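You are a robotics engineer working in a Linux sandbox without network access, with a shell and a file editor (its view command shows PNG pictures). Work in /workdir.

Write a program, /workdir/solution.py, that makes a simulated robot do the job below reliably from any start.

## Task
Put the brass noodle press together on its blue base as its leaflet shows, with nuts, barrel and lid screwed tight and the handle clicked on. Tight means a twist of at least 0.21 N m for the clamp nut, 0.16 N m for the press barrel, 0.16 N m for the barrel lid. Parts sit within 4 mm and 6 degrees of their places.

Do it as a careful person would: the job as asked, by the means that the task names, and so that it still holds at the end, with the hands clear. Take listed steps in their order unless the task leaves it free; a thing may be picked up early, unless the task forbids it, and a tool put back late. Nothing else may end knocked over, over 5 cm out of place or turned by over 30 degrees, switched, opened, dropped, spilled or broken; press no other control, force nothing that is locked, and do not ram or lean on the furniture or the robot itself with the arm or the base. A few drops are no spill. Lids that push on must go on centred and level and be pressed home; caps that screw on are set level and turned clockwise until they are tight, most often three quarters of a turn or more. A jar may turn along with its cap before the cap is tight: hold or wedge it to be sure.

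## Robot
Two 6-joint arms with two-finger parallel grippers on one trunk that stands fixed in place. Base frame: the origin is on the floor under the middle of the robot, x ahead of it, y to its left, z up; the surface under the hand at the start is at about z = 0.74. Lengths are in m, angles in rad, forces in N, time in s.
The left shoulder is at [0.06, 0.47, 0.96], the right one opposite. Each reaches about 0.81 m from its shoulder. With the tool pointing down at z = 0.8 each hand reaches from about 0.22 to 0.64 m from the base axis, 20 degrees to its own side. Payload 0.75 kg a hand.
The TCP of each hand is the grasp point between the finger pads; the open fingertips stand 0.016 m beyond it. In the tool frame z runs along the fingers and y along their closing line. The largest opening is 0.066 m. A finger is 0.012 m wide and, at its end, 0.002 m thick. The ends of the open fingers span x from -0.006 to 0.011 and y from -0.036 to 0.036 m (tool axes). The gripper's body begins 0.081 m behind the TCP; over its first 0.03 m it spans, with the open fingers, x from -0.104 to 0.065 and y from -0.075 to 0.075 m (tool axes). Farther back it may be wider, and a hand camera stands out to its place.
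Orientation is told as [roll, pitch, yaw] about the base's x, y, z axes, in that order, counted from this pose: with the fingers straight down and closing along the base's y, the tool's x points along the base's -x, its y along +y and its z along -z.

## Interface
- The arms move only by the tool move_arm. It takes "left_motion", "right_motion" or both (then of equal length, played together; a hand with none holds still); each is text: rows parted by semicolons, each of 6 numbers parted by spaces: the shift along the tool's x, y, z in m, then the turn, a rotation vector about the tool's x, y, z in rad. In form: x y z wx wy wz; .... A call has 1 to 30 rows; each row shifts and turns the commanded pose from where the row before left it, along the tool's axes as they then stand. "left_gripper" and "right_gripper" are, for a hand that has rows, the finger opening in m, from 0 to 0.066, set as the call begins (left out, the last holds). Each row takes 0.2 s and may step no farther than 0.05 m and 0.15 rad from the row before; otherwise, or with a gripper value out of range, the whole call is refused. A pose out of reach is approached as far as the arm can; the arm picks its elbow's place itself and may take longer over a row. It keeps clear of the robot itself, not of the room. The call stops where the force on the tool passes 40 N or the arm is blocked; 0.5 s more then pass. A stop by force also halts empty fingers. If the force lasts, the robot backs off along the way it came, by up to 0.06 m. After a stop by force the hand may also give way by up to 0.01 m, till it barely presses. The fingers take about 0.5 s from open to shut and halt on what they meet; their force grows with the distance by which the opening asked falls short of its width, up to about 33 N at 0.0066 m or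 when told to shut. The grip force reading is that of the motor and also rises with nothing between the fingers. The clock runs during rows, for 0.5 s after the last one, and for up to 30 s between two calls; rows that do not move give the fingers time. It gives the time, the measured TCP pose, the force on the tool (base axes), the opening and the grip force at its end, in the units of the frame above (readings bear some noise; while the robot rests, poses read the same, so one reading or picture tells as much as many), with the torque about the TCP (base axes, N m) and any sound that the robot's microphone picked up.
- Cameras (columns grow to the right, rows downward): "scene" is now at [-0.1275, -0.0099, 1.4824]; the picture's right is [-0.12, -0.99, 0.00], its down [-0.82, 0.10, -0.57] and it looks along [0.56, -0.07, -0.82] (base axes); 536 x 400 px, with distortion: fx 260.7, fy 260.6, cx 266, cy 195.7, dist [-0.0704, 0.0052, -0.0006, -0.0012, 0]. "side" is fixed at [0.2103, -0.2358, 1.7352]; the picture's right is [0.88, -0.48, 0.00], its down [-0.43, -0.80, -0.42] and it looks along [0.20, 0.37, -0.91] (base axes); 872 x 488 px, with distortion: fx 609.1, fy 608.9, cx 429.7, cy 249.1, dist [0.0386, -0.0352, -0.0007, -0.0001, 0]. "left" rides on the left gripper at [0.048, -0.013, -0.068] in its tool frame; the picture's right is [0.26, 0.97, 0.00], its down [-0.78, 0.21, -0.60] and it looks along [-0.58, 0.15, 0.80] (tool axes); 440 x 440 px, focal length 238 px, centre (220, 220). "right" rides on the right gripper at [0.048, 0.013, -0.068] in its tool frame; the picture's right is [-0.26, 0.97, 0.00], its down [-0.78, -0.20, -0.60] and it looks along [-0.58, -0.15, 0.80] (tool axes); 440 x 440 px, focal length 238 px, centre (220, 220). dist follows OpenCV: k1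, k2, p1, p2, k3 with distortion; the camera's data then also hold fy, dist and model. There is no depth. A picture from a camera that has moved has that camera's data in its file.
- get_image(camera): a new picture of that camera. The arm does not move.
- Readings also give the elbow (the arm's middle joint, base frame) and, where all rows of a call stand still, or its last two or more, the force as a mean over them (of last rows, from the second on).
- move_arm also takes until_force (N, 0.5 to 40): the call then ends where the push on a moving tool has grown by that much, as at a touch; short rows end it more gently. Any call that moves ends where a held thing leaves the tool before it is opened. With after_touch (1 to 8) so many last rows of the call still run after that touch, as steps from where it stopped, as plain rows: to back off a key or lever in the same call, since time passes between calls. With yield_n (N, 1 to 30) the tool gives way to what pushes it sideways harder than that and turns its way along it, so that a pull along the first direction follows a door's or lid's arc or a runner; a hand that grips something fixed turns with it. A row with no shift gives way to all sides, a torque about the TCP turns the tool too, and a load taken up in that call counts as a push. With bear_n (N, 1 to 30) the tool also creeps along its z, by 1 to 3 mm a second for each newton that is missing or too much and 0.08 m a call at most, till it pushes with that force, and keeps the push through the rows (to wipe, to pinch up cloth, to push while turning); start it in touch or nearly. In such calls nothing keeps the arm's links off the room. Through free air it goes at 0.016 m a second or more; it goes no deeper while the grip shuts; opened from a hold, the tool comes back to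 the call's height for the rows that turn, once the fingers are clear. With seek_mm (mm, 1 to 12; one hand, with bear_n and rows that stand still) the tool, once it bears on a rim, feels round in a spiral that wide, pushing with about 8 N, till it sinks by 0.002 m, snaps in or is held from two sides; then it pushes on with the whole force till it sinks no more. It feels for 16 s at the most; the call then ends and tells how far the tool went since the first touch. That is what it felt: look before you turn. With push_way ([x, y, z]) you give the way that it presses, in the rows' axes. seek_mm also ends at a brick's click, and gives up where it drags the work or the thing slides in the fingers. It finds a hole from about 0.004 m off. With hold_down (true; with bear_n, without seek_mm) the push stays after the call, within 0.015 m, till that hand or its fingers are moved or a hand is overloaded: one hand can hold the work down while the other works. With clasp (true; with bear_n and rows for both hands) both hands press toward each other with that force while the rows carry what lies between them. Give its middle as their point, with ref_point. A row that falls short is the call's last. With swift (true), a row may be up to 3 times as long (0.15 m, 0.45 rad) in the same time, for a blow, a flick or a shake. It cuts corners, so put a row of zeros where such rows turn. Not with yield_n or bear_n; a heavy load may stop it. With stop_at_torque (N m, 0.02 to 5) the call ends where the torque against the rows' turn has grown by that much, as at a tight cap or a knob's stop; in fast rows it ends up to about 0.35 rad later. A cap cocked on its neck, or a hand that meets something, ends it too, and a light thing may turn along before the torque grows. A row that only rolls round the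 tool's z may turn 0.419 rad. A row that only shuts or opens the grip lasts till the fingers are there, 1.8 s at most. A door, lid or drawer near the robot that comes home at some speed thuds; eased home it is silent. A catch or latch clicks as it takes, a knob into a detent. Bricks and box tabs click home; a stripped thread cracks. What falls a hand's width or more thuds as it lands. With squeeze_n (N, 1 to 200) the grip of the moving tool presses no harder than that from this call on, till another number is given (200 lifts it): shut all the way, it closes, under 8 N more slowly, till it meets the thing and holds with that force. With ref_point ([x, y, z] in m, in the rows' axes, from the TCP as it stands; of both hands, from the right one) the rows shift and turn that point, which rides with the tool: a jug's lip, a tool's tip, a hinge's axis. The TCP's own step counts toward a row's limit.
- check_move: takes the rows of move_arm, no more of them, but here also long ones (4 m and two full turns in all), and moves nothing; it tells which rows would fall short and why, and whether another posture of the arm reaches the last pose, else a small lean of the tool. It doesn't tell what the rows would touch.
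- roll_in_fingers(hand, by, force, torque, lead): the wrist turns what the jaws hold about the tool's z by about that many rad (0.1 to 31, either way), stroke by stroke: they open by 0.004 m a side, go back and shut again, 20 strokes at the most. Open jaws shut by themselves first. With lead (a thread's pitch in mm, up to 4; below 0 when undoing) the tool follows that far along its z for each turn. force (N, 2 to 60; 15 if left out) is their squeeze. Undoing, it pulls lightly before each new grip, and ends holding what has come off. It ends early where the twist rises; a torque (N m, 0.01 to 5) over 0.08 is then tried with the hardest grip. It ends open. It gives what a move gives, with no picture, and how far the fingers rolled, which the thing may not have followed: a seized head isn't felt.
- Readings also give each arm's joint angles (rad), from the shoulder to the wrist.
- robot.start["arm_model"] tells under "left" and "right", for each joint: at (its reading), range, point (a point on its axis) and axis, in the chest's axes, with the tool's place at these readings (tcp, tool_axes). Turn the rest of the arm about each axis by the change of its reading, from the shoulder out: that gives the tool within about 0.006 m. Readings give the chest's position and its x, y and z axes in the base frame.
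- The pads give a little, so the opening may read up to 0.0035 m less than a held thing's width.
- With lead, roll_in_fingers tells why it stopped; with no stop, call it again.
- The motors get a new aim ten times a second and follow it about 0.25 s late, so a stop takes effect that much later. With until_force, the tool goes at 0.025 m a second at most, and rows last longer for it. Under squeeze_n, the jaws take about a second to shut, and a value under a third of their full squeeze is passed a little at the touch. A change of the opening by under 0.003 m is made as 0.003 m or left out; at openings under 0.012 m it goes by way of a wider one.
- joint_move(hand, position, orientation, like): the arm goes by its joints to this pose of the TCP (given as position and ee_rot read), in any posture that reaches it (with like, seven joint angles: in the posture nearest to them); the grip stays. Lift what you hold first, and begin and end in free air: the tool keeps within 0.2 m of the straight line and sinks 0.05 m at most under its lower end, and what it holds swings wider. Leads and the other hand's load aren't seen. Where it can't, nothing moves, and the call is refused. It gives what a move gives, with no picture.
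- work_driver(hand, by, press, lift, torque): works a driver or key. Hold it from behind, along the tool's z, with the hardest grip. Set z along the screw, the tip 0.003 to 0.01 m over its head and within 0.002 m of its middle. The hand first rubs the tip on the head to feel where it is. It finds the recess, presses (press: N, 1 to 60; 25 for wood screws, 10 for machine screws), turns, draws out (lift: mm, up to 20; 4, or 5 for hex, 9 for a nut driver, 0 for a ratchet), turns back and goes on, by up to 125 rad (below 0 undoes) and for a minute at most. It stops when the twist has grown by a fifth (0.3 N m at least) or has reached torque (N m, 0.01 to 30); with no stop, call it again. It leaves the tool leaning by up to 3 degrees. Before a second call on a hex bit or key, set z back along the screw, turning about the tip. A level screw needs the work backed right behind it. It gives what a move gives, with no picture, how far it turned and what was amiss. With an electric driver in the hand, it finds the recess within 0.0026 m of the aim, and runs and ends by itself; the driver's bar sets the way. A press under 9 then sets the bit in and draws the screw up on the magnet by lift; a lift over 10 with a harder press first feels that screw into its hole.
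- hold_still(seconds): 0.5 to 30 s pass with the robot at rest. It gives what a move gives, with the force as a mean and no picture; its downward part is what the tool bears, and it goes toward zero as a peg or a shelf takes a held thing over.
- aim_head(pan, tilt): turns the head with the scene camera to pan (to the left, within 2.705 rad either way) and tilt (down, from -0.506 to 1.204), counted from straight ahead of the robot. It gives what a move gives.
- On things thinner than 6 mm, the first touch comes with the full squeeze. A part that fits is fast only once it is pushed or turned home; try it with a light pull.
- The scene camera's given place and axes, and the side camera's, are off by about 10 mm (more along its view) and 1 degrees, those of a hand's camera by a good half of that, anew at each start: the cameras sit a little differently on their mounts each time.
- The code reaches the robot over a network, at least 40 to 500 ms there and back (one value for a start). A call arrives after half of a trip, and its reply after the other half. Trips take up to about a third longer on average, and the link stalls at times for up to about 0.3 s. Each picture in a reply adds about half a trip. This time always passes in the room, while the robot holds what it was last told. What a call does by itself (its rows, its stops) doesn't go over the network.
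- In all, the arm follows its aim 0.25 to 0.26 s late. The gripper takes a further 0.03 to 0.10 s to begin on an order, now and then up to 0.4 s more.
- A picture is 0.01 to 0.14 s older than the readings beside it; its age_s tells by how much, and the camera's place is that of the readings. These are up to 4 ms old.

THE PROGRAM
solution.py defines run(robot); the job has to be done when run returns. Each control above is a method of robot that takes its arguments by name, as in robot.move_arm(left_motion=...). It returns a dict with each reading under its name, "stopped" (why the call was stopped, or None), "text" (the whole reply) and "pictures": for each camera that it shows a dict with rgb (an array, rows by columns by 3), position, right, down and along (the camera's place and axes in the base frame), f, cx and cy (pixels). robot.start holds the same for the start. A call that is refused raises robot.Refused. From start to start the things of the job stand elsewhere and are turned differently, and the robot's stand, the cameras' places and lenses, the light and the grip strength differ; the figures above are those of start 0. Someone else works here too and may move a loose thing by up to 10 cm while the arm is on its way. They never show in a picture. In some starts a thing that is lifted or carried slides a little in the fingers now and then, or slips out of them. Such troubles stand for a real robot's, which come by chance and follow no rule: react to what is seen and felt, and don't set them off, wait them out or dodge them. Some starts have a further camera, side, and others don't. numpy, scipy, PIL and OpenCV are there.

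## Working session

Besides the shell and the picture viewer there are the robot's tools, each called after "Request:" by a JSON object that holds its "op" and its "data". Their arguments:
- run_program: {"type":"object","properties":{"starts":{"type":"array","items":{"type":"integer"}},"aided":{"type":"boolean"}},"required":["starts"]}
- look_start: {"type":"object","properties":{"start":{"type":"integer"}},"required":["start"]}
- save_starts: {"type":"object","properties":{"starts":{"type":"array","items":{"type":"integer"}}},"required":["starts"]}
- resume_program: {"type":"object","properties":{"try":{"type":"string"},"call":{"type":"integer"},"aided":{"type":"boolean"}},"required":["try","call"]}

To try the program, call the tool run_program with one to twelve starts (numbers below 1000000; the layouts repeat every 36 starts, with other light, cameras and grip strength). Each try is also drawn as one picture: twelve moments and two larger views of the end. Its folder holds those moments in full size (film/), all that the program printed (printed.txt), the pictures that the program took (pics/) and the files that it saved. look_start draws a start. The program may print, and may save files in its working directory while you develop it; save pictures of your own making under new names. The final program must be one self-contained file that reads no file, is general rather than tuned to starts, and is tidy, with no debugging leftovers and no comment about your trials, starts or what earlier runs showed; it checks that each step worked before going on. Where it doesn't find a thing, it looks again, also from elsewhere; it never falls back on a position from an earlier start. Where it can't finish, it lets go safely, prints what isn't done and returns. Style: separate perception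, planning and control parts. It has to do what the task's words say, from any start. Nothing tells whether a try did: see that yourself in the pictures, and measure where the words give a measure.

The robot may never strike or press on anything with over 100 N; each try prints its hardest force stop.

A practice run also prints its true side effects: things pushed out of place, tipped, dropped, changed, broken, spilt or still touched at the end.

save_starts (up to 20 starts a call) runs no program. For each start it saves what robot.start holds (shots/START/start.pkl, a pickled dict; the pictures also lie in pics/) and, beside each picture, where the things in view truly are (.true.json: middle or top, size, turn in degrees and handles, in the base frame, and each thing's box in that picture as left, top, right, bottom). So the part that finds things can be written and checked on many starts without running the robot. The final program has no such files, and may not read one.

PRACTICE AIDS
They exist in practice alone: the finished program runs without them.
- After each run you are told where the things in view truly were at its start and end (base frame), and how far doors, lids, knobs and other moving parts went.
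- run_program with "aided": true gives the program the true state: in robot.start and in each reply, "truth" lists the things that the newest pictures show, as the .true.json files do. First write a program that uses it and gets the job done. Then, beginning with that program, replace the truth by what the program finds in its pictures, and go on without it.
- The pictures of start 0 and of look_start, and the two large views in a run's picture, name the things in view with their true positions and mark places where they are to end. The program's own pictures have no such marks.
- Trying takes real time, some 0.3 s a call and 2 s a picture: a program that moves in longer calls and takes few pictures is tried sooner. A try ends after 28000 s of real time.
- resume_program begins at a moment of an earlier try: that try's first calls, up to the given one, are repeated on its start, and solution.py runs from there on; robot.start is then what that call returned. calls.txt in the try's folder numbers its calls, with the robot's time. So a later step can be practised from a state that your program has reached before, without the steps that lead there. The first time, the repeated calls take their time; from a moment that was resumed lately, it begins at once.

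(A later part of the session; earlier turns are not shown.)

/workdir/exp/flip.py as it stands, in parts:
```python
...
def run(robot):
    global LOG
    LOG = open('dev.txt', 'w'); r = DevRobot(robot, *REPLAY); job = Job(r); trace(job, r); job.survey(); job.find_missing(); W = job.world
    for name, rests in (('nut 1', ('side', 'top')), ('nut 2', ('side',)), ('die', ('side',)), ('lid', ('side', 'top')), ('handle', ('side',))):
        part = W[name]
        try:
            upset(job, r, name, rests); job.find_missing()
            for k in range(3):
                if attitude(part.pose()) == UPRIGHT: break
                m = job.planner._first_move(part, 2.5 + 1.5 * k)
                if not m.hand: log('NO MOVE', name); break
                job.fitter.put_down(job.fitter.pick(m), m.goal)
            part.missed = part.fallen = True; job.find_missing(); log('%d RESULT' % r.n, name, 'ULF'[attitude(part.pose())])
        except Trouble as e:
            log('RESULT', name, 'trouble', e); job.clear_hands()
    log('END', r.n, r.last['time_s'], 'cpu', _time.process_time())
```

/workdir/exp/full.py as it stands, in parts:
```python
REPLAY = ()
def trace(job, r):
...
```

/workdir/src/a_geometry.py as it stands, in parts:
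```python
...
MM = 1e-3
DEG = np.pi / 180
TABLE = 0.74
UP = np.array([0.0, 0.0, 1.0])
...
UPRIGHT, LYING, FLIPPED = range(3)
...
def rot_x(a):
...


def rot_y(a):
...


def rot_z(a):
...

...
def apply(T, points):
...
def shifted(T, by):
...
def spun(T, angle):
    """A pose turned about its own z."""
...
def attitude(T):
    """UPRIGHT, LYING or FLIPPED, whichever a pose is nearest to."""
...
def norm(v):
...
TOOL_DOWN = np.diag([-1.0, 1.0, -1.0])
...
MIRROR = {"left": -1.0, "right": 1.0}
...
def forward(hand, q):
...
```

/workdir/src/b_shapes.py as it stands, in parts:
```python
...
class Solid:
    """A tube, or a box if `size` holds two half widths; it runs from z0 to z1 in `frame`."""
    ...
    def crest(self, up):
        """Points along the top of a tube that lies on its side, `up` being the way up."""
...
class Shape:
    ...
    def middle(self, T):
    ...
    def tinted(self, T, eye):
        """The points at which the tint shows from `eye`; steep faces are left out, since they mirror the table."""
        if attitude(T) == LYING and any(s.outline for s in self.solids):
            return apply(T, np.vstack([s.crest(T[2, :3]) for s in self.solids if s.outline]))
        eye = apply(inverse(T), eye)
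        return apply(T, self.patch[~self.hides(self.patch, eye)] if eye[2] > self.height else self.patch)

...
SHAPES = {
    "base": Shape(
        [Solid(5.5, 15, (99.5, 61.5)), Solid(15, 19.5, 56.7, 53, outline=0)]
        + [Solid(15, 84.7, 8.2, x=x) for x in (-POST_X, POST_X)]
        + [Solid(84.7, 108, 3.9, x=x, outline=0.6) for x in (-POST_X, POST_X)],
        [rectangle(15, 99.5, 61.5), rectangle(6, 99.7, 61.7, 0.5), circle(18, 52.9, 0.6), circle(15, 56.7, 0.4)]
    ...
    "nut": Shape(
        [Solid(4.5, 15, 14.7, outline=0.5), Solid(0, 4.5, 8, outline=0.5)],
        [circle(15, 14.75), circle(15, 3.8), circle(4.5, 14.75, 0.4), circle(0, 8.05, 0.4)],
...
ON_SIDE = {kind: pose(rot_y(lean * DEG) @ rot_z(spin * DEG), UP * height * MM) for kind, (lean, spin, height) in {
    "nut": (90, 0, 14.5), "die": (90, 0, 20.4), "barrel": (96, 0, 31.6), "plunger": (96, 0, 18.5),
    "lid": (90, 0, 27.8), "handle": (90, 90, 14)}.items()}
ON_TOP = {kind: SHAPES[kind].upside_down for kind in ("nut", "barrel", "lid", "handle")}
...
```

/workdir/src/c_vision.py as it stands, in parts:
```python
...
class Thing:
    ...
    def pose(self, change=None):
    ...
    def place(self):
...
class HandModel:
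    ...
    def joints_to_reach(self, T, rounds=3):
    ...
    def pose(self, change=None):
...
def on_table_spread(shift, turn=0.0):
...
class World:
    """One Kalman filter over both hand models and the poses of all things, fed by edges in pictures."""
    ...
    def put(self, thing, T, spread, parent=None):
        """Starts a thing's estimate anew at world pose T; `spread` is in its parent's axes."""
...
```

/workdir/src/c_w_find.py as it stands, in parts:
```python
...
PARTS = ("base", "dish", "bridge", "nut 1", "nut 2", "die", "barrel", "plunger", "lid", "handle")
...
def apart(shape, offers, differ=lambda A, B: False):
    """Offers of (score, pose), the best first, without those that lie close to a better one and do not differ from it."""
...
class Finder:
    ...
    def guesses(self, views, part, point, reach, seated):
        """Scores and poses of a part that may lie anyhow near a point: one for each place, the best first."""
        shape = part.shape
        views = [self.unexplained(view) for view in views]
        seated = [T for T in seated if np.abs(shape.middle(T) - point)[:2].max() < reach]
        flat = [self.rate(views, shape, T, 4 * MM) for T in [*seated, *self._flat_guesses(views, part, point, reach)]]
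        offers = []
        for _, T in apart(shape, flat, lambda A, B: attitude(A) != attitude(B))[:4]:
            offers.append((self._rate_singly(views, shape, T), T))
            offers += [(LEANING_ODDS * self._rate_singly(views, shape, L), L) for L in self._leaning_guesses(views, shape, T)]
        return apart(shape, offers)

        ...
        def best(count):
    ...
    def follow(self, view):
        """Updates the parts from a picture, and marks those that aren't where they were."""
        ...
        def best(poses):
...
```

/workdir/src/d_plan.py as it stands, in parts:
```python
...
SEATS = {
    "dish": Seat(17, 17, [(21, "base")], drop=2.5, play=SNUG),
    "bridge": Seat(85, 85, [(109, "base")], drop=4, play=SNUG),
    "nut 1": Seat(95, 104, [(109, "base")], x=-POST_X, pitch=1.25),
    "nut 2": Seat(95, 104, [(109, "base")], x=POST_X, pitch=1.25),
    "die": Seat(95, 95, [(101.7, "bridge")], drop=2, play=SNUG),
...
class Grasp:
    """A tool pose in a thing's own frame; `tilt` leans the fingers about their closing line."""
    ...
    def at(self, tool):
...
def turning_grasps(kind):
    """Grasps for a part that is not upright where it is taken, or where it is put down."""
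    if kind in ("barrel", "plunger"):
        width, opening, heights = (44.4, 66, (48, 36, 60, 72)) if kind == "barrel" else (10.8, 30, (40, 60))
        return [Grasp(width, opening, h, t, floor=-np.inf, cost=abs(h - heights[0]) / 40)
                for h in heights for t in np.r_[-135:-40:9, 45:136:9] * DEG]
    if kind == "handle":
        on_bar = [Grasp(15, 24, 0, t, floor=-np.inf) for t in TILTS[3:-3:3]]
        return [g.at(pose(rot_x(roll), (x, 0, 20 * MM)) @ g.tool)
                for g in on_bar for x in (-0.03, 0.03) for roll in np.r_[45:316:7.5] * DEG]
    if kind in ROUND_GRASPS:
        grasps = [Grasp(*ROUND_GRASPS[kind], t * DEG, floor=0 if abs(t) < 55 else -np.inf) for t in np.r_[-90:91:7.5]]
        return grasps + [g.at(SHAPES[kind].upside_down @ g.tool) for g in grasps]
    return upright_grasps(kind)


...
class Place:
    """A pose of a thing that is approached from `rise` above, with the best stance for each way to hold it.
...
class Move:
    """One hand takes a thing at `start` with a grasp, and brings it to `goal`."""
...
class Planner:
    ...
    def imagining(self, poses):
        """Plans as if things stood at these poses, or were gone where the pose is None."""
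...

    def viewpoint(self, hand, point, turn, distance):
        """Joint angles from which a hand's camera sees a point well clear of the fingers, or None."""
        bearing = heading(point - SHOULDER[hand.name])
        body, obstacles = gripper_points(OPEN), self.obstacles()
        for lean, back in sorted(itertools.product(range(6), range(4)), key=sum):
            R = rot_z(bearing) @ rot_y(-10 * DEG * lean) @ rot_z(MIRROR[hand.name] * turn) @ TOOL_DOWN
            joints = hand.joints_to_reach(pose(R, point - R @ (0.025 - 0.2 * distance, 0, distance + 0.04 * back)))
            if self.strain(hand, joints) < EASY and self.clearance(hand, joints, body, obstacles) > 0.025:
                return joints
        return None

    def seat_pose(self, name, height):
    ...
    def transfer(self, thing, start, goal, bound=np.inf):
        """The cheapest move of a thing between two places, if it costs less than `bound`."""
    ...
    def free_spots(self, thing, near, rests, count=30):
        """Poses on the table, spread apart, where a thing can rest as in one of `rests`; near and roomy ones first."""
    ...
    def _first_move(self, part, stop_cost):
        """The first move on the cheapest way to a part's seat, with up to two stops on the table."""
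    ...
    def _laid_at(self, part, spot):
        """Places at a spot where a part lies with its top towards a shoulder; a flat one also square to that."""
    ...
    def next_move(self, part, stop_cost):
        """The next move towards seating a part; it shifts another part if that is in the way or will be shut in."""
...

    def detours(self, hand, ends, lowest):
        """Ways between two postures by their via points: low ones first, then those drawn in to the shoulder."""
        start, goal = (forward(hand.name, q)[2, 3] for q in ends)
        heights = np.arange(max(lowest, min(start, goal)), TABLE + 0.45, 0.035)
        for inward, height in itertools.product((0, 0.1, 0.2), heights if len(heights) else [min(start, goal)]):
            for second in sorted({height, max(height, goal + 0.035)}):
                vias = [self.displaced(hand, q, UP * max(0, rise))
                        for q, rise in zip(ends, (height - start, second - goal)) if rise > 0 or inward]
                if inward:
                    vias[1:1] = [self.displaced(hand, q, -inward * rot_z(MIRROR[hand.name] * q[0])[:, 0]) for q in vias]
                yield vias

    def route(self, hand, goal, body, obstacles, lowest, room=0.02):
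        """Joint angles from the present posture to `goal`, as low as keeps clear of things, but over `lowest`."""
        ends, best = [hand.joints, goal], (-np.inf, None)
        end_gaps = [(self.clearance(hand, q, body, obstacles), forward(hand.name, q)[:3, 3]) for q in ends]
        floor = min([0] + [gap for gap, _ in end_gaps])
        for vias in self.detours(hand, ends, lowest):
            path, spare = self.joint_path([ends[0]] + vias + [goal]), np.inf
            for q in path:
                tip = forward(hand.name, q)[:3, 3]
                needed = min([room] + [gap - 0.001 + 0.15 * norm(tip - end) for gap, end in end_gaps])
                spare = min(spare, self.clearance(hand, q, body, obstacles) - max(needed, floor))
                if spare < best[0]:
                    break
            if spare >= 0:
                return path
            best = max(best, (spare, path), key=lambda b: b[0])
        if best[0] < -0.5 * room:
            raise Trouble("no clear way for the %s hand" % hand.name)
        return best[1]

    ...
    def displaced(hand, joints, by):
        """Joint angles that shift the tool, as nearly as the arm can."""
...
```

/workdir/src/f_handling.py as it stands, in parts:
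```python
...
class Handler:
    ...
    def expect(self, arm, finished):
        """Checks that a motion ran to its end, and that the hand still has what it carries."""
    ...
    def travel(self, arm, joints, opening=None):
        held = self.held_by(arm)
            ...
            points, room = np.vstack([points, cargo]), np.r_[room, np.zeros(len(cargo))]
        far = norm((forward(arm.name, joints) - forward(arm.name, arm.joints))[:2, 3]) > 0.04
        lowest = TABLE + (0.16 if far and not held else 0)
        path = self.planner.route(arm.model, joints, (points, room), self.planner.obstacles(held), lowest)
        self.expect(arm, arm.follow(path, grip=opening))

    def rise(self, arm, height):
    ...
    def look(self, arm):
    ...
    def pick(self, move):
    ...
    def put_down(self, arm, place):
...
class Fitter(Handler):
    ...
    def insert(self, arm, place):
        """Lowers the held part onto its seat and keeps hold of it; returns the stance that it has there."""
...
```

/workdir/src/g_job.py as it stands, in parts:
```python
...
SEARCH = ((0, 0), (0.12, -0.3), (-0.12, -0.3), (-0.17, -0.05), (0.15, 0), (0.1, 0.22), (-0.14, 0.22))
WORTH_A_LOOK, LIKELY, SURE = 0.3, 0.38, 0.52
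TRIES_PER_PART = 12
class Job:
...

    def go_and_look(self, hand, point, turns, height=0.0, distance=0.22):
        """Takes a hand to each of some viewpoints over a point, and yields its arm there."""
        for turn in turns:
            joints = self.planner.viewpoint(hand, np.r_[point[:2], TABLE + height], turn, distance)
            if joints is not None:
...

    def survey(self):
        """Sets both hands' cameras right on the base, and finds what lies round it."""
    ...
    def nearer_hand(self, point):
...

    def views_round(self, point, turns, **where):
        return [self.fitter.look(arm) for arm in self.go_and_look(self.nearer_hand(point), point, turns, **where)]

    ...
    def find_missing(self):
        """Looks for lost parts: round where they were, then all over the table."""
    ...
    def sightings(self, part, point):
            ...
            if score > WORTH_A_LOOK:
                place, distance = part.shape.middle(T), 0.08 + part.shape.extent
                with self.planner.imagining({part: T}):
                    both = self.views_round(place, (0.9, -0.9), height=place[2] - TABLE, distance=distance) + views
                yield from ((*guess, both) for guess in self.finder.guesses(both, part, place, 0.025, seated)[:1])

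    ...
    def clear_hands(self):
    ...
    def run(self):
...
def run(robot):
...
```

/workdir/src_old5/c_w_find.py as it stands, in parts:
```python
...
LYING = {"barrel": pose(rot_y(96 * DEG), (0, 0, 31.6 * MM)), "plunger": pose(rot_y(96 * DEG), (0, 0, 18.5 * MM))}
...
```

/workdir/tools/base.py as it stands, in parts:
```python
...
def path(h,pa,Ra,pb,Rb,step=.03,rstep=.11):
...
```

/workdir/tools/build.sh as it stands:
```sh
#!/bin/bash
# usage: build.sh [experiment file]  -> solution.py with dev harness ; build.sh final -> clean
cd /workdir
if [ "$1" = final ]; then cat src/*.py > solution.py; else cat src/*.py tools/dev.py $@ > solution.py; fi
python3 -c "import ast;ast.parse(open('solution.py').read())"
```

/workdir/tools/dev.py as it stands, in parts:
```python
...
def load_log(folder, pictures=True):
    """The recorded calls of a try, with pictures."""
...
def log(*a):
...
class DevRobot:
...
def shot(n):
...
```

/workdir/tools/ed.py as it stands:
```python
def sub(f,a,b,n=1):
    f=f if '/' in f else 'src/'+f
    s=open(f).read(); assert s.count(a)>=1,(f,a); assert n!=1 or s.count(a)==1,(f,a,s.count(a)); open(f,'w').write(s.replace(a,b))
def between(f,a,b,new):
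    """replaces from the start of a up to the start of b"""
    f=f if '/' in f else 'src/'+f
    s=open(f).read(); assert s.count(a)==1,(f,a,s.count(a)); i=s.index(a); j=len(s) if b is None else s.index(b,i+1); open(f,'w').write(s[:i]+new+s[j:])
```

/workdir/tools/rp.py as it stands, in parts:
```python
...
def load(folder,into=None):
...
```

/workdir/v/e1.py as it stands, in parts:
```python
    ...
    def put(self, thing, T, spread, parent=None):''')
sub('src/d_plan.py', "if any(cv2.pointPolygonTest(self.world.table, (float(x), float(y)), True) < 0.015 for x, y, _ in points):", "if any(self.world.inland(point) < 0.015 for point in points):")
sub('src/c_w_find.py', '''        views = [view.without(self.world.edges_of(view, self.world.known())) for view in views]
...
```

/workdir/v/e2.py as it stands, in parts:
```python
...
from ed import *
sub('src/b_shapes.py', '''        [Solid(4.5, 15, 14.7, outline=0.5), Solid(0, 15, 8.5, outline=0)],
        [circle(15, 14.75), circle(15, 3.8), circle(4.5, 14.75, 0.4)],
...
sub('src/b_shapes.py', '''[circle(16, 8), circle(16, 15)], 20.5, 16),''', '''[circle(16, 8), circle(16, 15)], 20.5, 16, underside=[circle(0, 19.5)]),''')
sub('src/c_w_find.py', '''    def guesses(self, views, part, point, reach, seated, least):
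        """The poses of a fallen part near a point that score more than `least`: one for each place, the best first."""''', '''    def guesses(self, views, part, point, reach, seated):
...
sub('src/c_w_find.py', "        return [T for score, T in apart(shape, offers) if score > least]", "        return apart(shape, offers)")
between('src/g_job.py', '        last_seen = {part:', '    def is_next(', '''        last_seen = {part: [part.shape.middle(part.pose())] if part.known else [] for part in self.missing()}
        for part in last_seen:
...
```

View /workdir/v/a.png

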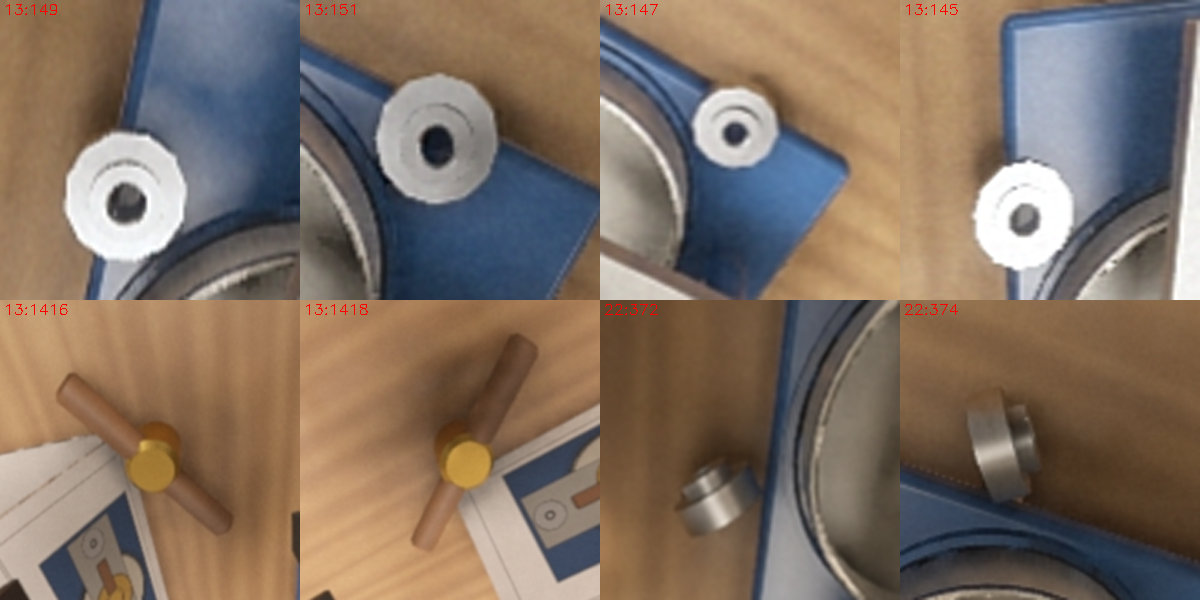

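```bash
cd /workdir; cat > v/e3.py <<'EOF'
import sys; sys.path.insert(0,'tools')
from ed import *
sub('src/b_shapes.py', '''        if attitude(T) == LYING and any(s.outline for s in self.solids):
            return apply(T, np.vstack([s.crest(T[2, :3]) for s in self.solids if s.outline]))
''', '''        if attitude(T) == LYING and self.solids[0].round:
            return apply(T, self.solids[0].crest(T[2, :3]))
''')
sub('src/b_shapes.py', "[Solid(4.5, 15, 14.7, outline=0.5), Solid(0, 4.5, 8, outline=0.5)]", "[Solid(4.5, 15, 14.7, 3.8, outline=0.5), Solid(0, 4.5, 8, 3.8, outline=0.5)]")
sub('src/c_w_find.py', '''        for _, T in apart(shape, flat, lambda A, B: attitude(A) != attitude(B))[:4]:
''', '''        for _, T in apart(shape, [offer for offer in flat if offer[0] > 0.1], lambda A, B: attitude(A) != attitude(B))[:4]:
''')
sub('src/d_plan.py', '''        return grasps + [g.at(SHAPES[kind].upside_down @ g.tool) for g in grasps]
''', '''        grasps += [g.at(SHAPES[kind].upside_down @ g.tool) for g in grasps]
        if kind != "lid":
            height = SHAPES[kind].height
            g = Grasp(height / MM, height / MM + 13, 0, 0, floor=-np.inf, cost=1)
            grasps += [g.at(pose(rot_z(np.pi / 2) @ rot_x(a), UP * height / 2) @ g.tool) for a in (np.pi / 2, -np.pi / 2)]
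        return grasps
''')
sub('src/d_plan.py', '''    def viewpoint(self, hand, point, turn, distance):
        """Joint angles from which a hand's camera sees a point well clear of the fingers, or None."""''', '''    def viewpoint(self, hand, point, turn, distance, slant):
        """Joint angles from which a hand's camera sees a point well clear of the fingers, or None.

        The hand is turned by `turn`, and leans as nearly by `slant` as it can.
        """''')
sub('src/d_plan.py', '''        for lean, back in sorted(itertools.product(range(6), range(4)), key=sum):
            R = rot_z(bearing) @ rot_y(-10 * DEG * lean) @ rot_z(MIRROR[hand.name] * turn) @ TOOL_DOWN
            joints = hand.joints_to_reach(pose(R, point - R @ (0.025 - 0.2 * distance, 0, distance + 0.04 * back)))
''', '''        options = itertools.product(np.arange(0, 60, 10) * DEG, np.arange(4) * 0.04)
        for lean, back in sorted(options, key=lambda o: abs(o[0] - slant) + 4.4 * o[1]):
            R = rot_z(bearing) @ rot_y(-lean) @ rot_z(MIRROR[hand.name] * turn) @ TOOL_DOWN
            joints = hand.joints_to_reach(pose(R, point - R @ (0.025 - 0.2 * distance, 0, distance + back)))
''')
sub('src/g_job.py', "def go_and_look(self, hand, point, turns, height=0.0, distance=0.22):", "def go_and_look(self, hand, point, turns, height=0.0, distance=0.22, slant=0.0):")
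sub('src/g_job.py', "TABLE + height], turn, distance)", "TABLE + height], turn, distance, slant)")
sub('src/g_job.py', '''                place, distance = part.shape.middle(T), 0.08 + part.shape.extent
                with self.planner.imagining({part: T}):
                    both = self.views_round(place, (0.9, -0.9), height=place[2] - TABLE, distance=distance) + views
''', '''                place, distance = part.shape.middle(T), 0.06 + part.shape.extent
                with self.planner.imagining({part: T}):
                    both = views + self.views_round(place, (0.7, 0, -0.7), place[2] - TABLE, distance, 40 * DEG)
''')
sub('src/g_job.py', '''    def views_round(self, point, turns, **where):
        return [self.fitter.look(arm) for arm in self.go_and_look(self.nearer_hand(point), point, turns, **where)]''', '''    def views_round(self, point, *how):
        return [self.fitter.look(arm) for arm in self.go_and_look(self.nearer_hand(point), point, *how)]''')
sub('src/g_job.py', "0.3, 0.38, 0.52", "0.3, 0.38, 0.5")
open('exp/flip.py','w').write(open('exp/flip.py').read().replace("job = Job(r); trace(job, r); job.survey()", "job = Job(r); trace(job, r)\n    if 'truth' not in r.start: return job.run()\n    job.survey()").replace("(('nut 1', ('side', 'top')), ('nut 2', ('side',)), ('die', ('side',)), ('lid', ('side', 'top')), ('handle', ('side',)))", "(('nut 1', ('side', 'top')), ('nut 2', ('side', 'top')), ('handle', ('side', 'top')), ('plunger', ('side',)), ('lid', ('side',)))"))
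EOF
python3 v/e3.py; cat tools/p3.py | head -40
```

```text
"""offline planner test: a part upset at its start place (or a given place), press built up to it"""
import glob,sys,time
exec(''.join(open(f).read() for f in sorted(glob.glob('/workdir/src/[a-d]*.py')))+open('/workdir/tools/dev.py').read())
rng=np.random.default_rng(0)
for n in map(int,sys.argv[1:]):
    start,P=shot(n); t0=time.time()
    P={**_pickle.load(open('/workdir/v/leaf.pkl','rb')).get(n,{}),**P}
    if 'leaflet' not in P: P['leaflet']=pose(rot_z(-np.pi/2),(max([P['base'][0,3]+.2]+[P[k][0,3]+.15 for k in PARTS if abs(P[k][1,3]-P['base'][1,3]-.04)<.23]),P['base'][1,3]+.04,TABLE))
    W=World(start,list(P)); pl=Planner(W); out=[]
    for k,T in P.items(): W.put(W[k],T,on_table_spread(.001))
    ex=P['stand'][0,3]-.245 if 'stand' in P else min(P[k][0,3] for k in PARTS if k in P)-.05; ly=max(P[k][1,3] for k in PARTS if k in P)+.07
    W.table=cv2.convexHull(np.float32([(ex,ly),(ex,-.6),(.9,-.6),(.9,ly)]))
    for name,seat in SEATS.items():
        if name not in P: continue
        t=W[name]; s=name[:3]+' '; t1=time.time()
        rest={'nut 1':ON_TOP,'nut 2':ON_SIDE,'die':ON_SIDE,'lid':ON_TOP,'handle':ON_SIDE,'barrel':ON_TOP}.get(name)
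        if rest:
            T=pose(rot_z(rng.uniform(0,6.3)))@rest[t.kind]; T=shifted(T,np.r_[t.shape.middle(t.pose())[:2]-t.shape.middle(T)[:2],TABLE]); W.put(t,T,on_table_spread(.001))
            try:
                for k in range(7):
                    m=pl.next_move(t,2.5+1.5*k); st=m.start.stance(m.hand,m.grasp); g=m.goal.stance(m.hand,m.grasp)
                    s+='%s%.0f%s'%(m.hand.name[0],m.cost,'ULF'[m.goal.turns])
                    W.put(m.goal.thing,m.goal.T,on_table_spread(.001))
                    if m.goal.thing is not t: s+='(%s)'%m.goal.thing.name
                    if m.goal.seat: break
                    s+='>'
            except Trouble as e: s+='FAIL'+str(t.place.round(2))
            out.append(s+' %.0fs'%(time.time()-t1))
        W.put(t,pl.seat_pose(name,seat.home),on_table_spread(.001))
    print(n,' | '.join(out),flush=True)
```

```bash
cd /workdir; cat > tools/p4.py <<'EOF'
"""offline planner test: a nut/die on edge or flipped beside or on the base"""
import glob,sys,time
exec(''.join(open(f).read() for f in sorted(glob.glob('/workdir/src/[a-d]*.py')))+open('/workdir/tools/dev.py').read())
for n in map(int,sys.argv[1:]):
    start,P=shot(n); rng=np.random.default_rng(n)
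    P={**_pickle.load(open('/workdir/v/leaf.pkl','rb')).get(n,{}),**P}
    if 'leaflet' not in P: P['leaflet']=pose(rot_z(-np.pi/2),(max([P['base'][0,3]+.2]+[P[k][0,3]+.15 for k in PARTS if abs(P[k][1,3]-P['base'][1,3]-.04)<.23]),P['base'][1,3]+.04,TABLE))
    W=World(start,list(P)); pl=Planner(W); out=[]
    ex=P['stand'][0,3]-.245 if 'stand' in P else min(P[k][0,3] for k in PARTS if k in P)-.05; ly=max(P[k][1,3] for k in PARTS if k in P)+.07
    W.table=cv2.convexHull(np.float32([(ex,ly),(ex,-.6),(.9,-.6),(.9,ly)]))
    b=P['base'][:3,3]
    for label,rest,off,yaw in (('edge touching',ON_SIDE['nut'],(-.079,-.02,0),np.pi/2),('edge facing',ON_SIDE['nut'],(-.074,.03,0),0),('flip on base',ON_TOP['nut'],(-.05,.06,.015),0),('flip beside',ON_TOP['nut'],(0,-.12,0),0),('up in dish',np.eye(4),(-.03,0,.02),0),('flip on bridge',ON_TOP['nut'],(0,.045,.094),0),('up behind',np.eye(4),(.08,0,0),0)):
        for k,T in P.items(): W.put(W[k],T,on_table_spread(.001))
        for k in ('dish','bridge'): W.put(W[k],pl.seat_pose(k,SEATS[k].home),on_table_spread(.001),W['base'])
        t=W['nut 1']; s=label+' '; t1=time.time()
        T=pose(rot_z(yaw))@rest; T=shifted(T,b+off-t.shape.middle(T)*(1,1,0)); W.put(t,T,on_table_spread(.001))
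        for k in range(7):
            m=pl.next_move(t,2.5+1.5*k)
            if not m.hand: s+='FAIL'; break
            s+='%s%.0f%s'%(m.hand.name[0],m.cost,'ULF'[m.goal.turns])
            W.put(m.goal.thing,m.goal.T,on_table_spread(.001))
            if m.goal.thing is not t: s+='(%s)'%m.goal.thing.name
            if m.goal.seat: break
            s+='>'
        out.append(s+' %.0fs'%(time.time()-t1))
    print(n,b.round(2)[:2],' | '.join(out),flush=True)
EOF
(python3 tools/p4.py 22 7 1 &  python3 tools/p4.py 13 4 9; wait)
```

```text
22 [0.51 0.08] edge touching l1L>l4U>l0U 12s | edge facing l0L>l4U>l0U 12s | flip on base l6L>l4U>l0U 11s | flip beside r0L(barrel)>r4L>r5U>l0U 122s | up in dish FAIL 3s | flip on bridge l5L>l4U>l0U 12s | up behind FAIL 1s
13 [0.43 0.12] edge touching l1L>l5U>l0U 13s | edge facing l0L>l5U>l0U 15s | flip on base l7L>l5U>l0U 12s | flip beside r0U(plunger)>r4L>r5U>l2U 174s | up in dish FAIL 4s | flip on bridge l6L>l6U>l0U 13s | up behind l0U 1s
7 [ 0.58 -0.04] edge touching r1L>r4U>r3U 8s | edge facing r1L>r4U>r3U 8s | flip on base r5L>r4U>r3U 8s | flip beside r0U(plunger)>r6L>r5U>r3U 49s | up in dish FAIL 1s | flip on bridge r5L>r5U>r3U 8s | up behind FAIL 0s
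4 [0.42 0.01] edge touching l1L>l5U>l0U 23s | edge facing l1L>l5U>l0U 21s | flip on base l5L>l5U>l0U 13s | flip beside r5L>r5U>l0U 18s | up in dish FAIL 5s | flip on bridge l5L>l5U>l0U 19s | up behind FAIL 2s
1 [0.46 0.08] edge touching l1L>l5U>l0U 14s | edge facing l0L>l4U>l0U 14s | flip on base l6L>l7U>l0U 15s | flip beside r5L>r5U>l0U 23s | up in dish FAIL 4s | flip on bridge l6L>l5U>l0U 15s | up behind FAIL 2s
9 [0.49 0.06] edge touching FAIL 1s | edge facing FAIL 1s | flip on base l4L>l4U>l0U 13s | flip beside r1U(handle)>r5L>l4U>l0U 63s | up in dish FAIL 3s | flip on bridge l4L>l4U>l0U 16s | up behind FAIL 1s
```

```bash
cd /workdir; ls runs | tail -5; grep -n "def viewpoint" -A4 src/d_plan.py; grep -n "SURE" src/g_job.py
```

```text
028_start9
029_start1
029_start13
029_start22
029_start7
226:    def viewpoint(self, hand, point, turn, distance, slant):
227-        """Joint angles from which a hand's camera sees a point well clear of the fingers, or None.
228-
229-        The hand is turned by `turn`, and leans as nearly by `slant` as it can.
230-        """
15:WORTH_A_LOOK, LIKELY, SURE = 0.3, 0.38, 0.5
106:            if best[0] > SURE:
```

```bash
cd /workdir; python3 - <<'EOF'
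s=open('exp/flip.py').read()
s=s.replace("""                m = job.planner._first_move(part, 2.5 + 1.5 * k)""","""                job.find_missing()
                if attitude(part.pose()) == UPRIGHT: break
                m = job.planner._first_move(part, 2.5 + 1.5 * k)""").replace("for k in range(3):","for k in range(4):")
s=s.replace("        except Trouble as e:\n            log('RESULT', name, 'trouble', e); job.clear_hands()","        except Trouble as e:\n            log('RESULT', name, 'trouble', e); job.clear_hands()\n            with contextlib.suppress(Trouble): job.find_missing()")
open('exp/flip.py','w').write(s)
EOF
tools/build.sh exp/full.py exp/flip.py
```

```text
(no output)
```

Request:
{"op": "run_program", "data": {"starts": [4,9,6], "aided": true}}

```text
start 4: the program ran to its end; ended at 4945 s after 1132 calls; force stops 0; side effects: tambi handle on the floor; picture: runs/030_start4/film.png
truly, at the start (base frame, m): press base middle [0.419, 0.006, 0.794], turned -83.0 degrees; enamel dish middle [0.531, 0.249, 0.755], turned -25.0 degrees; press bridge middle [0.351, 0.239, 0.748], turned 71.0 degrees; pierced die middle [0.42, -0.179, 0.748], turned -7.0 degrees; plunger middle [0.341, -0.296, 0.803], turned -87.0 degrees; clamp nut middle [0.594, 0.092, 0.747], turned -148.0 degrees; clamp nut middle [0.333, -0.154, 0.747], turned -167.0 degrees; press barrel middle [0.612, -0.237, 0.767], turned -151.0 degrees; barrel lid middle [0.574, -0.12, 0.749], turned 62.0 degrees; cross handle middle [0.32, -0.221, 0.754], turned -176.0 degrees; pot stand middle [0.485, -0.43, 0.811], turned -90.0 degrees; flame spreader middle [0.325, -0.365, 0.754], turned -90.0 degrees; filler cap middle [0.325, -0.45, 0.748], turned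 90.0 degrees
truly, at the end (base frame, m): 
Once more, since the nut 2 does not go onto its seat.
Once more, since the handle slipped out of the fingers.
Once more, since the handle is not to be found.
Once more, since the handle is not to be found.
Once more, since the handle is not to be found.
Once more, since the handle is not to be found.
Once more, since the handle is not to be found.
Once more, since the handle is not to be found.
Once more, since the handle is not to be found.
Once more, since the handle is not to be found.
Once more, since the handle is not to be found.
Once more, since the handle is not to be found.
Given up, since the handle is not to be found. Not done: handle.

start 9: the program ran to its end; ended at 1735 s after 818 calls; force stops 0; side effects: none; picture: runs/030_start9/film.png
truly, at the start (base frame, m): press base middle [0.486, 0.055, 0.794], turned 16.0 degrees; enamel dish middle [0.545, 0.297, 0.755], turned -167.0 degrees; press bridge middle [0.325, 0.283, 0.748], turned -100.0 degrees; pierced die middle [0.512, -0.181, 0.748], turned -168.0 degrees; plunger middle [0.381, -0.099, 0.803], turned -75.0 degrees; clamp nut middle [0.292, 0.094, 0.747], turned -74.0 degrees; clamp nut middle [0.392, -0.245, 0.747], turned 16.0 degrees; press barrel middle [0.307, -0.022, 0.767], turned -4.0 degrees; barrel lid middle [0.561, -0.091, 0.749], turned -120.0 degrees; cross handle middle [0.445, -0.112, 0.754], turned -88.0 degrees; flame spreader middle [0.325, -0.315, 0.754], turned -90.0 degrees; pot stand middle [0.485, -0.38, 0.811], turned -90.0 degrees
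truly, at the end (base frame, m): press base middle [0.487, 0.056, 0.794], turned 16.0 degrees; enamel dish middle [0.487, 0.056, 0.772], turned -168.0 degrees; press bridge middle [0.486, 0.056, 0.833], turned -163.0 degrees; pierced die middle [0.486, 0.056, 0.843], turned -101.0 degrees; plunger middle [0.486, 0.056, 0.914], turned -60.0 degrees; clamp nut middle [0.562, 0.078, 0.842], turned -132.0 degrees; clamp nut middle [0.412, 0.034, 0.842], turned 157.0 degrees; press barrel middle [0.486, 0.056, 0.884], turned 119.0 degrees; barrel lid middle [0.486, 0.056, 0.93], turned -116.0 degrees; cross handle middle [0.486, 0.056, 0.979], turned -164.0 degrees; pot stand middle [0.485, -0.38, 0.811], turned -90.0 degrees; filler cap middle [0.325, -0.4, 0.748], turned 90.0 degrees; wick knob middle [0.325, -0.475, 0.749], turned 90.0 degrees; flame spreader middle [0.325, -0.315, 0.754], turned -90.0 degrees
Once more, since the nut 2 does not go onto its seat.
Once more, since the lid slipped out of the fingers.
Once more, since the lid slipped out of the fingers.
The press is put together.

start 6: the program ran to its end; ended at 1699 s after 642 calls; force stops 0; side effects: none; picture: runs/030_start6/film.png
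truly, at the start (base frame, m): press base middle [0.469, 0.074, 0.794], turned -90.0 degrees; enamel dish middle [0.511, 0.294, 0.755], turned -3.0 degrees; press bridge middle [0.324, 0.297, 0.748], turned -82.0 degrees; pierced die middle [0.302, -0.181, 0.748], turned -109.0 degrees; plunger middle [0.618, -0.109, 0.803], turned 30.0 degrees; clamp nut middle [0.339, 0.097, 0.747], turned -45.0 degrees; clamp nut middle [0.418, -0.11, 0.747], turned -20.0 degrees; press barrel middle [0.524, -0.124, 0.767], turned -36.0 degrees; barrel lid middle [0.446, -0.224, 0.749], turned 173.0 degrees; cross handle middle [0.343, -0.01, 0.754], turned -92.0 degrees; flame spreader middle [0.325, -0.315, 0.754], turned -90.0 degrees; pot stand middle [0.485, -0.38, 0.811], turned -90.0 degrees; filler cap middle [0.325, -0.4, 0.748], turned 90.0 degrees; wick knob middle [0.325, -0.475, 0.749], turned 90.0 degrees
truly, at the end (base frame, m): press base middle [0.469, 0.074, 0.794], turned -90.0 degrees; enamel dish middle [0.469, 0.075, 0.772], turned -34.0 degrees; press bridge middle [0.468, 0.074, 0.833], turned 90.0 degrees; pierced die middle [0.469, 0.074, 0.843], turned 91.0 degrees; plunger middle [0.469, 0.074, 0.914], turned -7.0 degrees; clamp nut middle [0.469, 0.152, 0.842], turned 113.0 degrees; clamp nut middle [0.469, -0.004, 0.842], turned -46.0 degrees; press barrel middle [0.468, 0.074, 0.884], turned -143.0 degrees; barrel lid middle [0.468, 0.074, 0.93], turned -24.0 degrees; cross handle middle [0.469, 0.074, 0.979], turned 89.0 degrees; pot stand middle [0.485, -0.38, 0.811], turned -90.0 degrees; filler cap middle [0.325, -0.4, 0.748], turned 90.0 degrees; wick knob middle [0.325, -0.475, 0.749], turned 90.0 degrees; flame spreader middle [0.325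, -0.315, 0.754], turned -90.0 degrees; stove tank middle [0.46, -0.625, 0.798], turned -90.0 degrees
Once more, since the handle is not where it was.
The press is put together.
```

```bash
cd /workdir; tail -22 solution.py | cut -c1-200; head -3 runs/030_start4/dev.txt | cut -c1-200; grep -n -B12 -A3 "TROUBLE in fit the handle slipped" runs/030_start4/dev.txt | cut -c1-200
```

```text
    globals()['apart'] = ap2
    pf = job.fitter.place_found
    def pf2(part, T, views):
        pf(part, T, views); T = part.pose(); want = TRUE_NAMES.get(part.name, 'clamp nut')
        log('%d FOUND' % r.n, part.name, part.shape.middle(T).round(3), 'lean %.0f' % (angle_between(T[:3, 2], UP) / DEG), 'SEATED' * job.fitter.is_seated(part), 'TRUTH', [(np.round(t['centre'], 3).to
    job.fitter.place_found = pf2
    sh = W.shift_hand
    def sh2(view, by): log('          SHIFT HAND', (by / MM).round(1)); sh(view, by)
    W.shift_hand = sh2
    follow = job.finder.follow
    def f2(view):
        c0 = view.camera.copy(); before = {t: t.local.copy() for t in job.finder.parts()}; follow(view); d = twist_between(c0, view.camera); s = ''
        for t, L in before.items():
            e = twist_between(L, t.local)
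            if t.seen > 40 or t.missed or t.held: s += ' %s%s%.2f' % (t.name[:2] + t.name[3:][-1:] * (t.kind == 'nut'), '!MISSED' if t.missed else '*' if t.held else ':', t.match) + ('(%.1fmm %.1fdeg)
        log('%d        look %s %.1fdeg %.1fmm%s' % (r.n, view.hand.name[0], norm(d[:3]) / DEG, norm(d[3:]) / MM, s))
        if OVERLAY: cv2.imwrite(OVERLAY + 'ov%04d.jpg' % r.n, overlay(W, view))
    job.finder.follow = f2
OVERLAY = './'
def run(robot):
    global LOG
    LOG = open('dev.txt', 'w'); r = DevRobot(robot, *REPLAY); job = Job(r); trace(job, r); job.run(); log('END', r.n, r.last['time_s'], 'cpu', _time.process_time())
0 t0 survey 
19        look l 0.3deg 0.9mm ba:0.71
21        look l 0.1deg 0.5mm ba:0.70
407-593 t1461   check_seat lid 
408-      seat -0.11 lid[  1.    0.7 180.3] lean[-0.1  0.4] 0.61 turn 0.0
409-594 t1464 fit handle 
410-594 t1464  find_missing 
411-594 t1464  pick move(handle right c1.6 tilt22 ->seat) 
412-594 t1464   approach move(handle right c1.6 tilt22 ->seat) 0.035 
413-599        look r 0.1deg 0.8mm ha:0.65
414-605        look r 0.0deg 0.0mm ha*0.73
415-605 t1490  insert right 
416-   !! [606] heard: thud, thud
417-   !! [606] stopped in row 22 (right hand): the held thing left the tool; the commanded pose is now the measured one
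418-606    TROUBLE in insert the handle slipped out of the fingers w0.0 F[-1  0  0] M-0.02
419:606   TROUBLE in fit the handle slipped out of the fingers 
420-606 t1497 clear_hands 
421-606 t1497  let_go right w0.0 F[-1  0  0] M-0.02
422-609 t1502 review_press 
```

```bash
cd /workdir; cat > exp/flip.py <<'EOF'
# practice only: turns parts over with the planner, then lets the job find and right them
def upset(job, r, name, rests):
    F, P, W = job.fitter, job.planner, job.world; part = W[name]
    for rest in rests:
        job.find_missing()
        if attitude(part.pose()) == FLIPPED: break
        here = Place(P, part, part.pose()); best = Move(np.inf)
        for spot in P.free_spots(part, np.array([.33, .5 * part.place[1]]), [np.eye(4)], 8):
            flipped = [Place(P, part, spun(spot, a) @ part.shape.upside_down) for a in ([0, .5, 1, 1.5, 2, 2.5] if part.shape.period else [0])]
            goals = list(P._laid_at(part, spot)) if rest == 'side' else flipped
            for goal in goals:
                m = P.transfer(part, here, goal, best.cost)
                if m.hand and (rest == 'top' or len(rests) == 1 or any(P.transfer(part, goal, f).hand for f in flipped)): best = m
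            if best.cost < 7: break
        if not best.hand: log('UPSET', name, rest, 'no way'); break
        arm = F.pick(best); F.put_down(arm, best.goal); log('%d UPSET' % r.n, name, rest, part.shape.middle(part.pose()).round(3))
    part.missed = part.fallen = True
def run(robot):
    global LOG
    LOG = open('dev.txt', 'w'); r = DevRobot(robot, *REPLAY); job = Job(r); trace(job, r)
    if 'truth' not in r.start: return job.run()
    job.survey(); job.find_missing(); W = job.world
    for name, rests in (('nut 1', ('side', 'top')), ('nut 2', ('side', 'top')), ('handle', ('side', 'top')), ('plunger', ('side',)), ('lid', ('side',))):
        part = W[name]
        try:
            upset(job, r, name, rests)
            for k in range(4):
                job.find_missing()
                if attitude(part.pose()) == UPRIGHT: break
                m = job.planner._first_move(part, 2.5 + 1.5 * k)
                if not m.hand: log('NO MOVE', name); break
                job.fitter.put_down(job.fitter.pick(m), m.goal)
            part.missed = part.fallen = True; job.find_missing(); log('%d RESULT' % r.n, name, 'ULF'[attitude(part.pose())])
        except Trouble as e:
            log('RESULT', name, 'trouble', e); job.clear_hands()
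            with contextlib.suppress(Trouble): job.find_missing()
    log('END', r.n, r.last['time_s'], 'cpu', _time.process_time())
EOF
cat > v/slips.py <<'EOF'
import sys,glob,re,os
exec(''.join(open(f).read() for f in sorted(glob.glob('/workdir/src/*.py'))) + open('/workdir/tools/dev.py').read())
for d in sorted(glob.glob('/workdir/runs/0[123]*')):
    if not os.path.exists(d+'/dev.txt') or not os.path.exists(d+'/log.pkl') or '028_' in d: continue
    txt=open(d+'/dev.txt').read(); hits=re.findall(r'\[(\d+)\] stopped in row (\d+) \((\w+) hand\): the held thing left[^\n]*\n(?:[^\n]*\n){0,2}?\d+ +TROUBLE in (\w+) the ([\w ]+?) slipped',txt)
    if not hits: continue
    try: start,calls=load_log(d,False)
    except Exception: continue
    for n,row,h,step,part in hits:
        c=calls[int(n)-1]; rows=c[1][h+'_motion'].count(';')+1
        prev=next(x[2] for x in calls[:int(n)-1][::-1] if x[0]!='get_image')
        print(d[-12:],part,step,'row %s/%d'%(row,rows),'from',np.round(prev[h+'_position'],2),'at',np.round(c[2][h+'_position'],2),c[2].get('heard'))
EOF
python3 v/slips.py; grep -l "slipped" runs/02[0-7]*/printed.txt | wc -l
```

```text
/018_start21 die insert row 4/30 from [ 0.28 -0.16  0.79] at [ 0.28 -0.16  0.87] None
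019_start118 die insert row 6/18 from [ 0.39 -0.01  0.79] at [ 0.39 -0.01  0.89] thud
020_start143 handle put_down row 8/21 from [0.55 0.08 1.03] at [0.57 0.16 0.95] None
/022_start75 handle insert row 6/30 from [ 0.31 -0.22  0.8 ] at [ 0.33 -0.21  0.93] thud, thud, thud
/023_start75 nut 2 insert row 4/30 from [ 0.29 -0.13  0.78] at [ 0.28 -0.13  0.82] None
/023_start87 barrel insert row 8/21 from [ 0.43 -0.13  0.84] at [ 0.41 -0.08  0.96] thud
s/030_start4 handle insert row 22/30 from [ 0.33 -0.22  0.8 ] at [ 0.4  -0.08  0.97] thud, thud
10
```

```bash
cd /workdir; cat > v/e4.py <<'EOF'
import sys; sys.path.insert(0,'tools')
from ed import *
between('src/d_plan.py', '    def detours(', '        for inward, height in', '''    def detours(self, hand, ends, laden):
        """Ways between two postures by their via points: low ones first, then those drawn in to the shoulder.

        A load stays just over the table for as far as it can, so that it would not fall far.
        """
        (*here, start), (*there, goal) = (forward(hand.name, q)[:3, 3] for q in ends)
        far = norm(np.subtract(here, there)) > 0.04
        for share in (0.7, 0.55, 0.4, 0.25) if laden and far and goal > start + 0.06 else ():
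            q = ends[0] + share * (ends[1] - ends[0])
            yield [self.displaced(hand, q, UP * (z + 0.012 - forward(hand.name, q)[2, 3])) for z in (start, goal)]
        heights = np.arange(max(TABLE + 0.16 * (far and not laden), min(start, goal)), TABLE + 0.45, 0.035)
''')
sub('src/d_plan.py', '''    def route(self, hand, goal, body, obstacles, lowest, room=0.02):
        """Joint angles from the present posture to `goal`, as low as keeps clear of things, but over `lowest`."""
        ends, best = [hand.joints, goal], (-np.inf, None)
''', '''    def route(self, hand, goal, body, load, room=0.02):
        """Joint angles from the present posture to `goal`, on the first way that keeps clear of things."""
        ends, best, obstacles = [hand.joints, goal], (-np.inf, None), self.obstacles(load)
''')
sub('src/d_plan.py', "for vias in self.detours(hand, ends, lowest):", "for vias in self.detours(hand, ends, load is not None):")
sub('src/f_handling.py', '''        far = norm((forward(arm.name, joints) - forward(arm.name, arm.joints))[:2, 3]) > 0.04
        lowest = TABLE + (0.16 if far and not held else 0)
        path = self.planner.route(arm.model, joints, (points, room), self.planner.obstacles(held), lowest)
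        self.expect(arm, arm.follow(path, grip=opening))
''', '''        self.expect(arm, arm.follow(self.planner.route(arm.model, joints, (points, room), held), grip=opening))
''')
EOF
python3 v/e4.py; awk 'length>120{print FILENAME":"FNR": "$0}' src/*.py; grep -n "route(" tools/*.py exp/*.py | head
```

```text
src/c_w_find.py:122:     """Offers of (score, pose), the best first, without those that lie close to a better one and do not differ from it."""
src/c_w_find.py:166:         return (self.world.inland(middle) > 0 and all(t.shape.distance(apply(inverse(t.pose()), [middle])) > 0 for t in others)
src/c_w_find.py:214:         shape, sweep = part.shape, Sweep(views, point[:2] - reach - part.shape.extent, point[:2] + reach + part.shape.extent)
src/c_w_find.py:250:         for _, T in apart(shape, [offer for offer in flat if offer[0] > 0.1], lambda A, B: attitude(A) != attitude(B))[:4]:
src/c_w_find.py:252:             offers += [(LEANING_ODDS * self._rate_singly(views, shape, L), L) for L in self._leaning_guesses(views, shape, T)]
src/d_plan.py:101:             grasps += [g.at(pose(rot_z(np.pi / 2) @ rot_x(a), UP * height / 2) @ g.tool) for a in (np.pi / 2, -np.pi / 2)]
```

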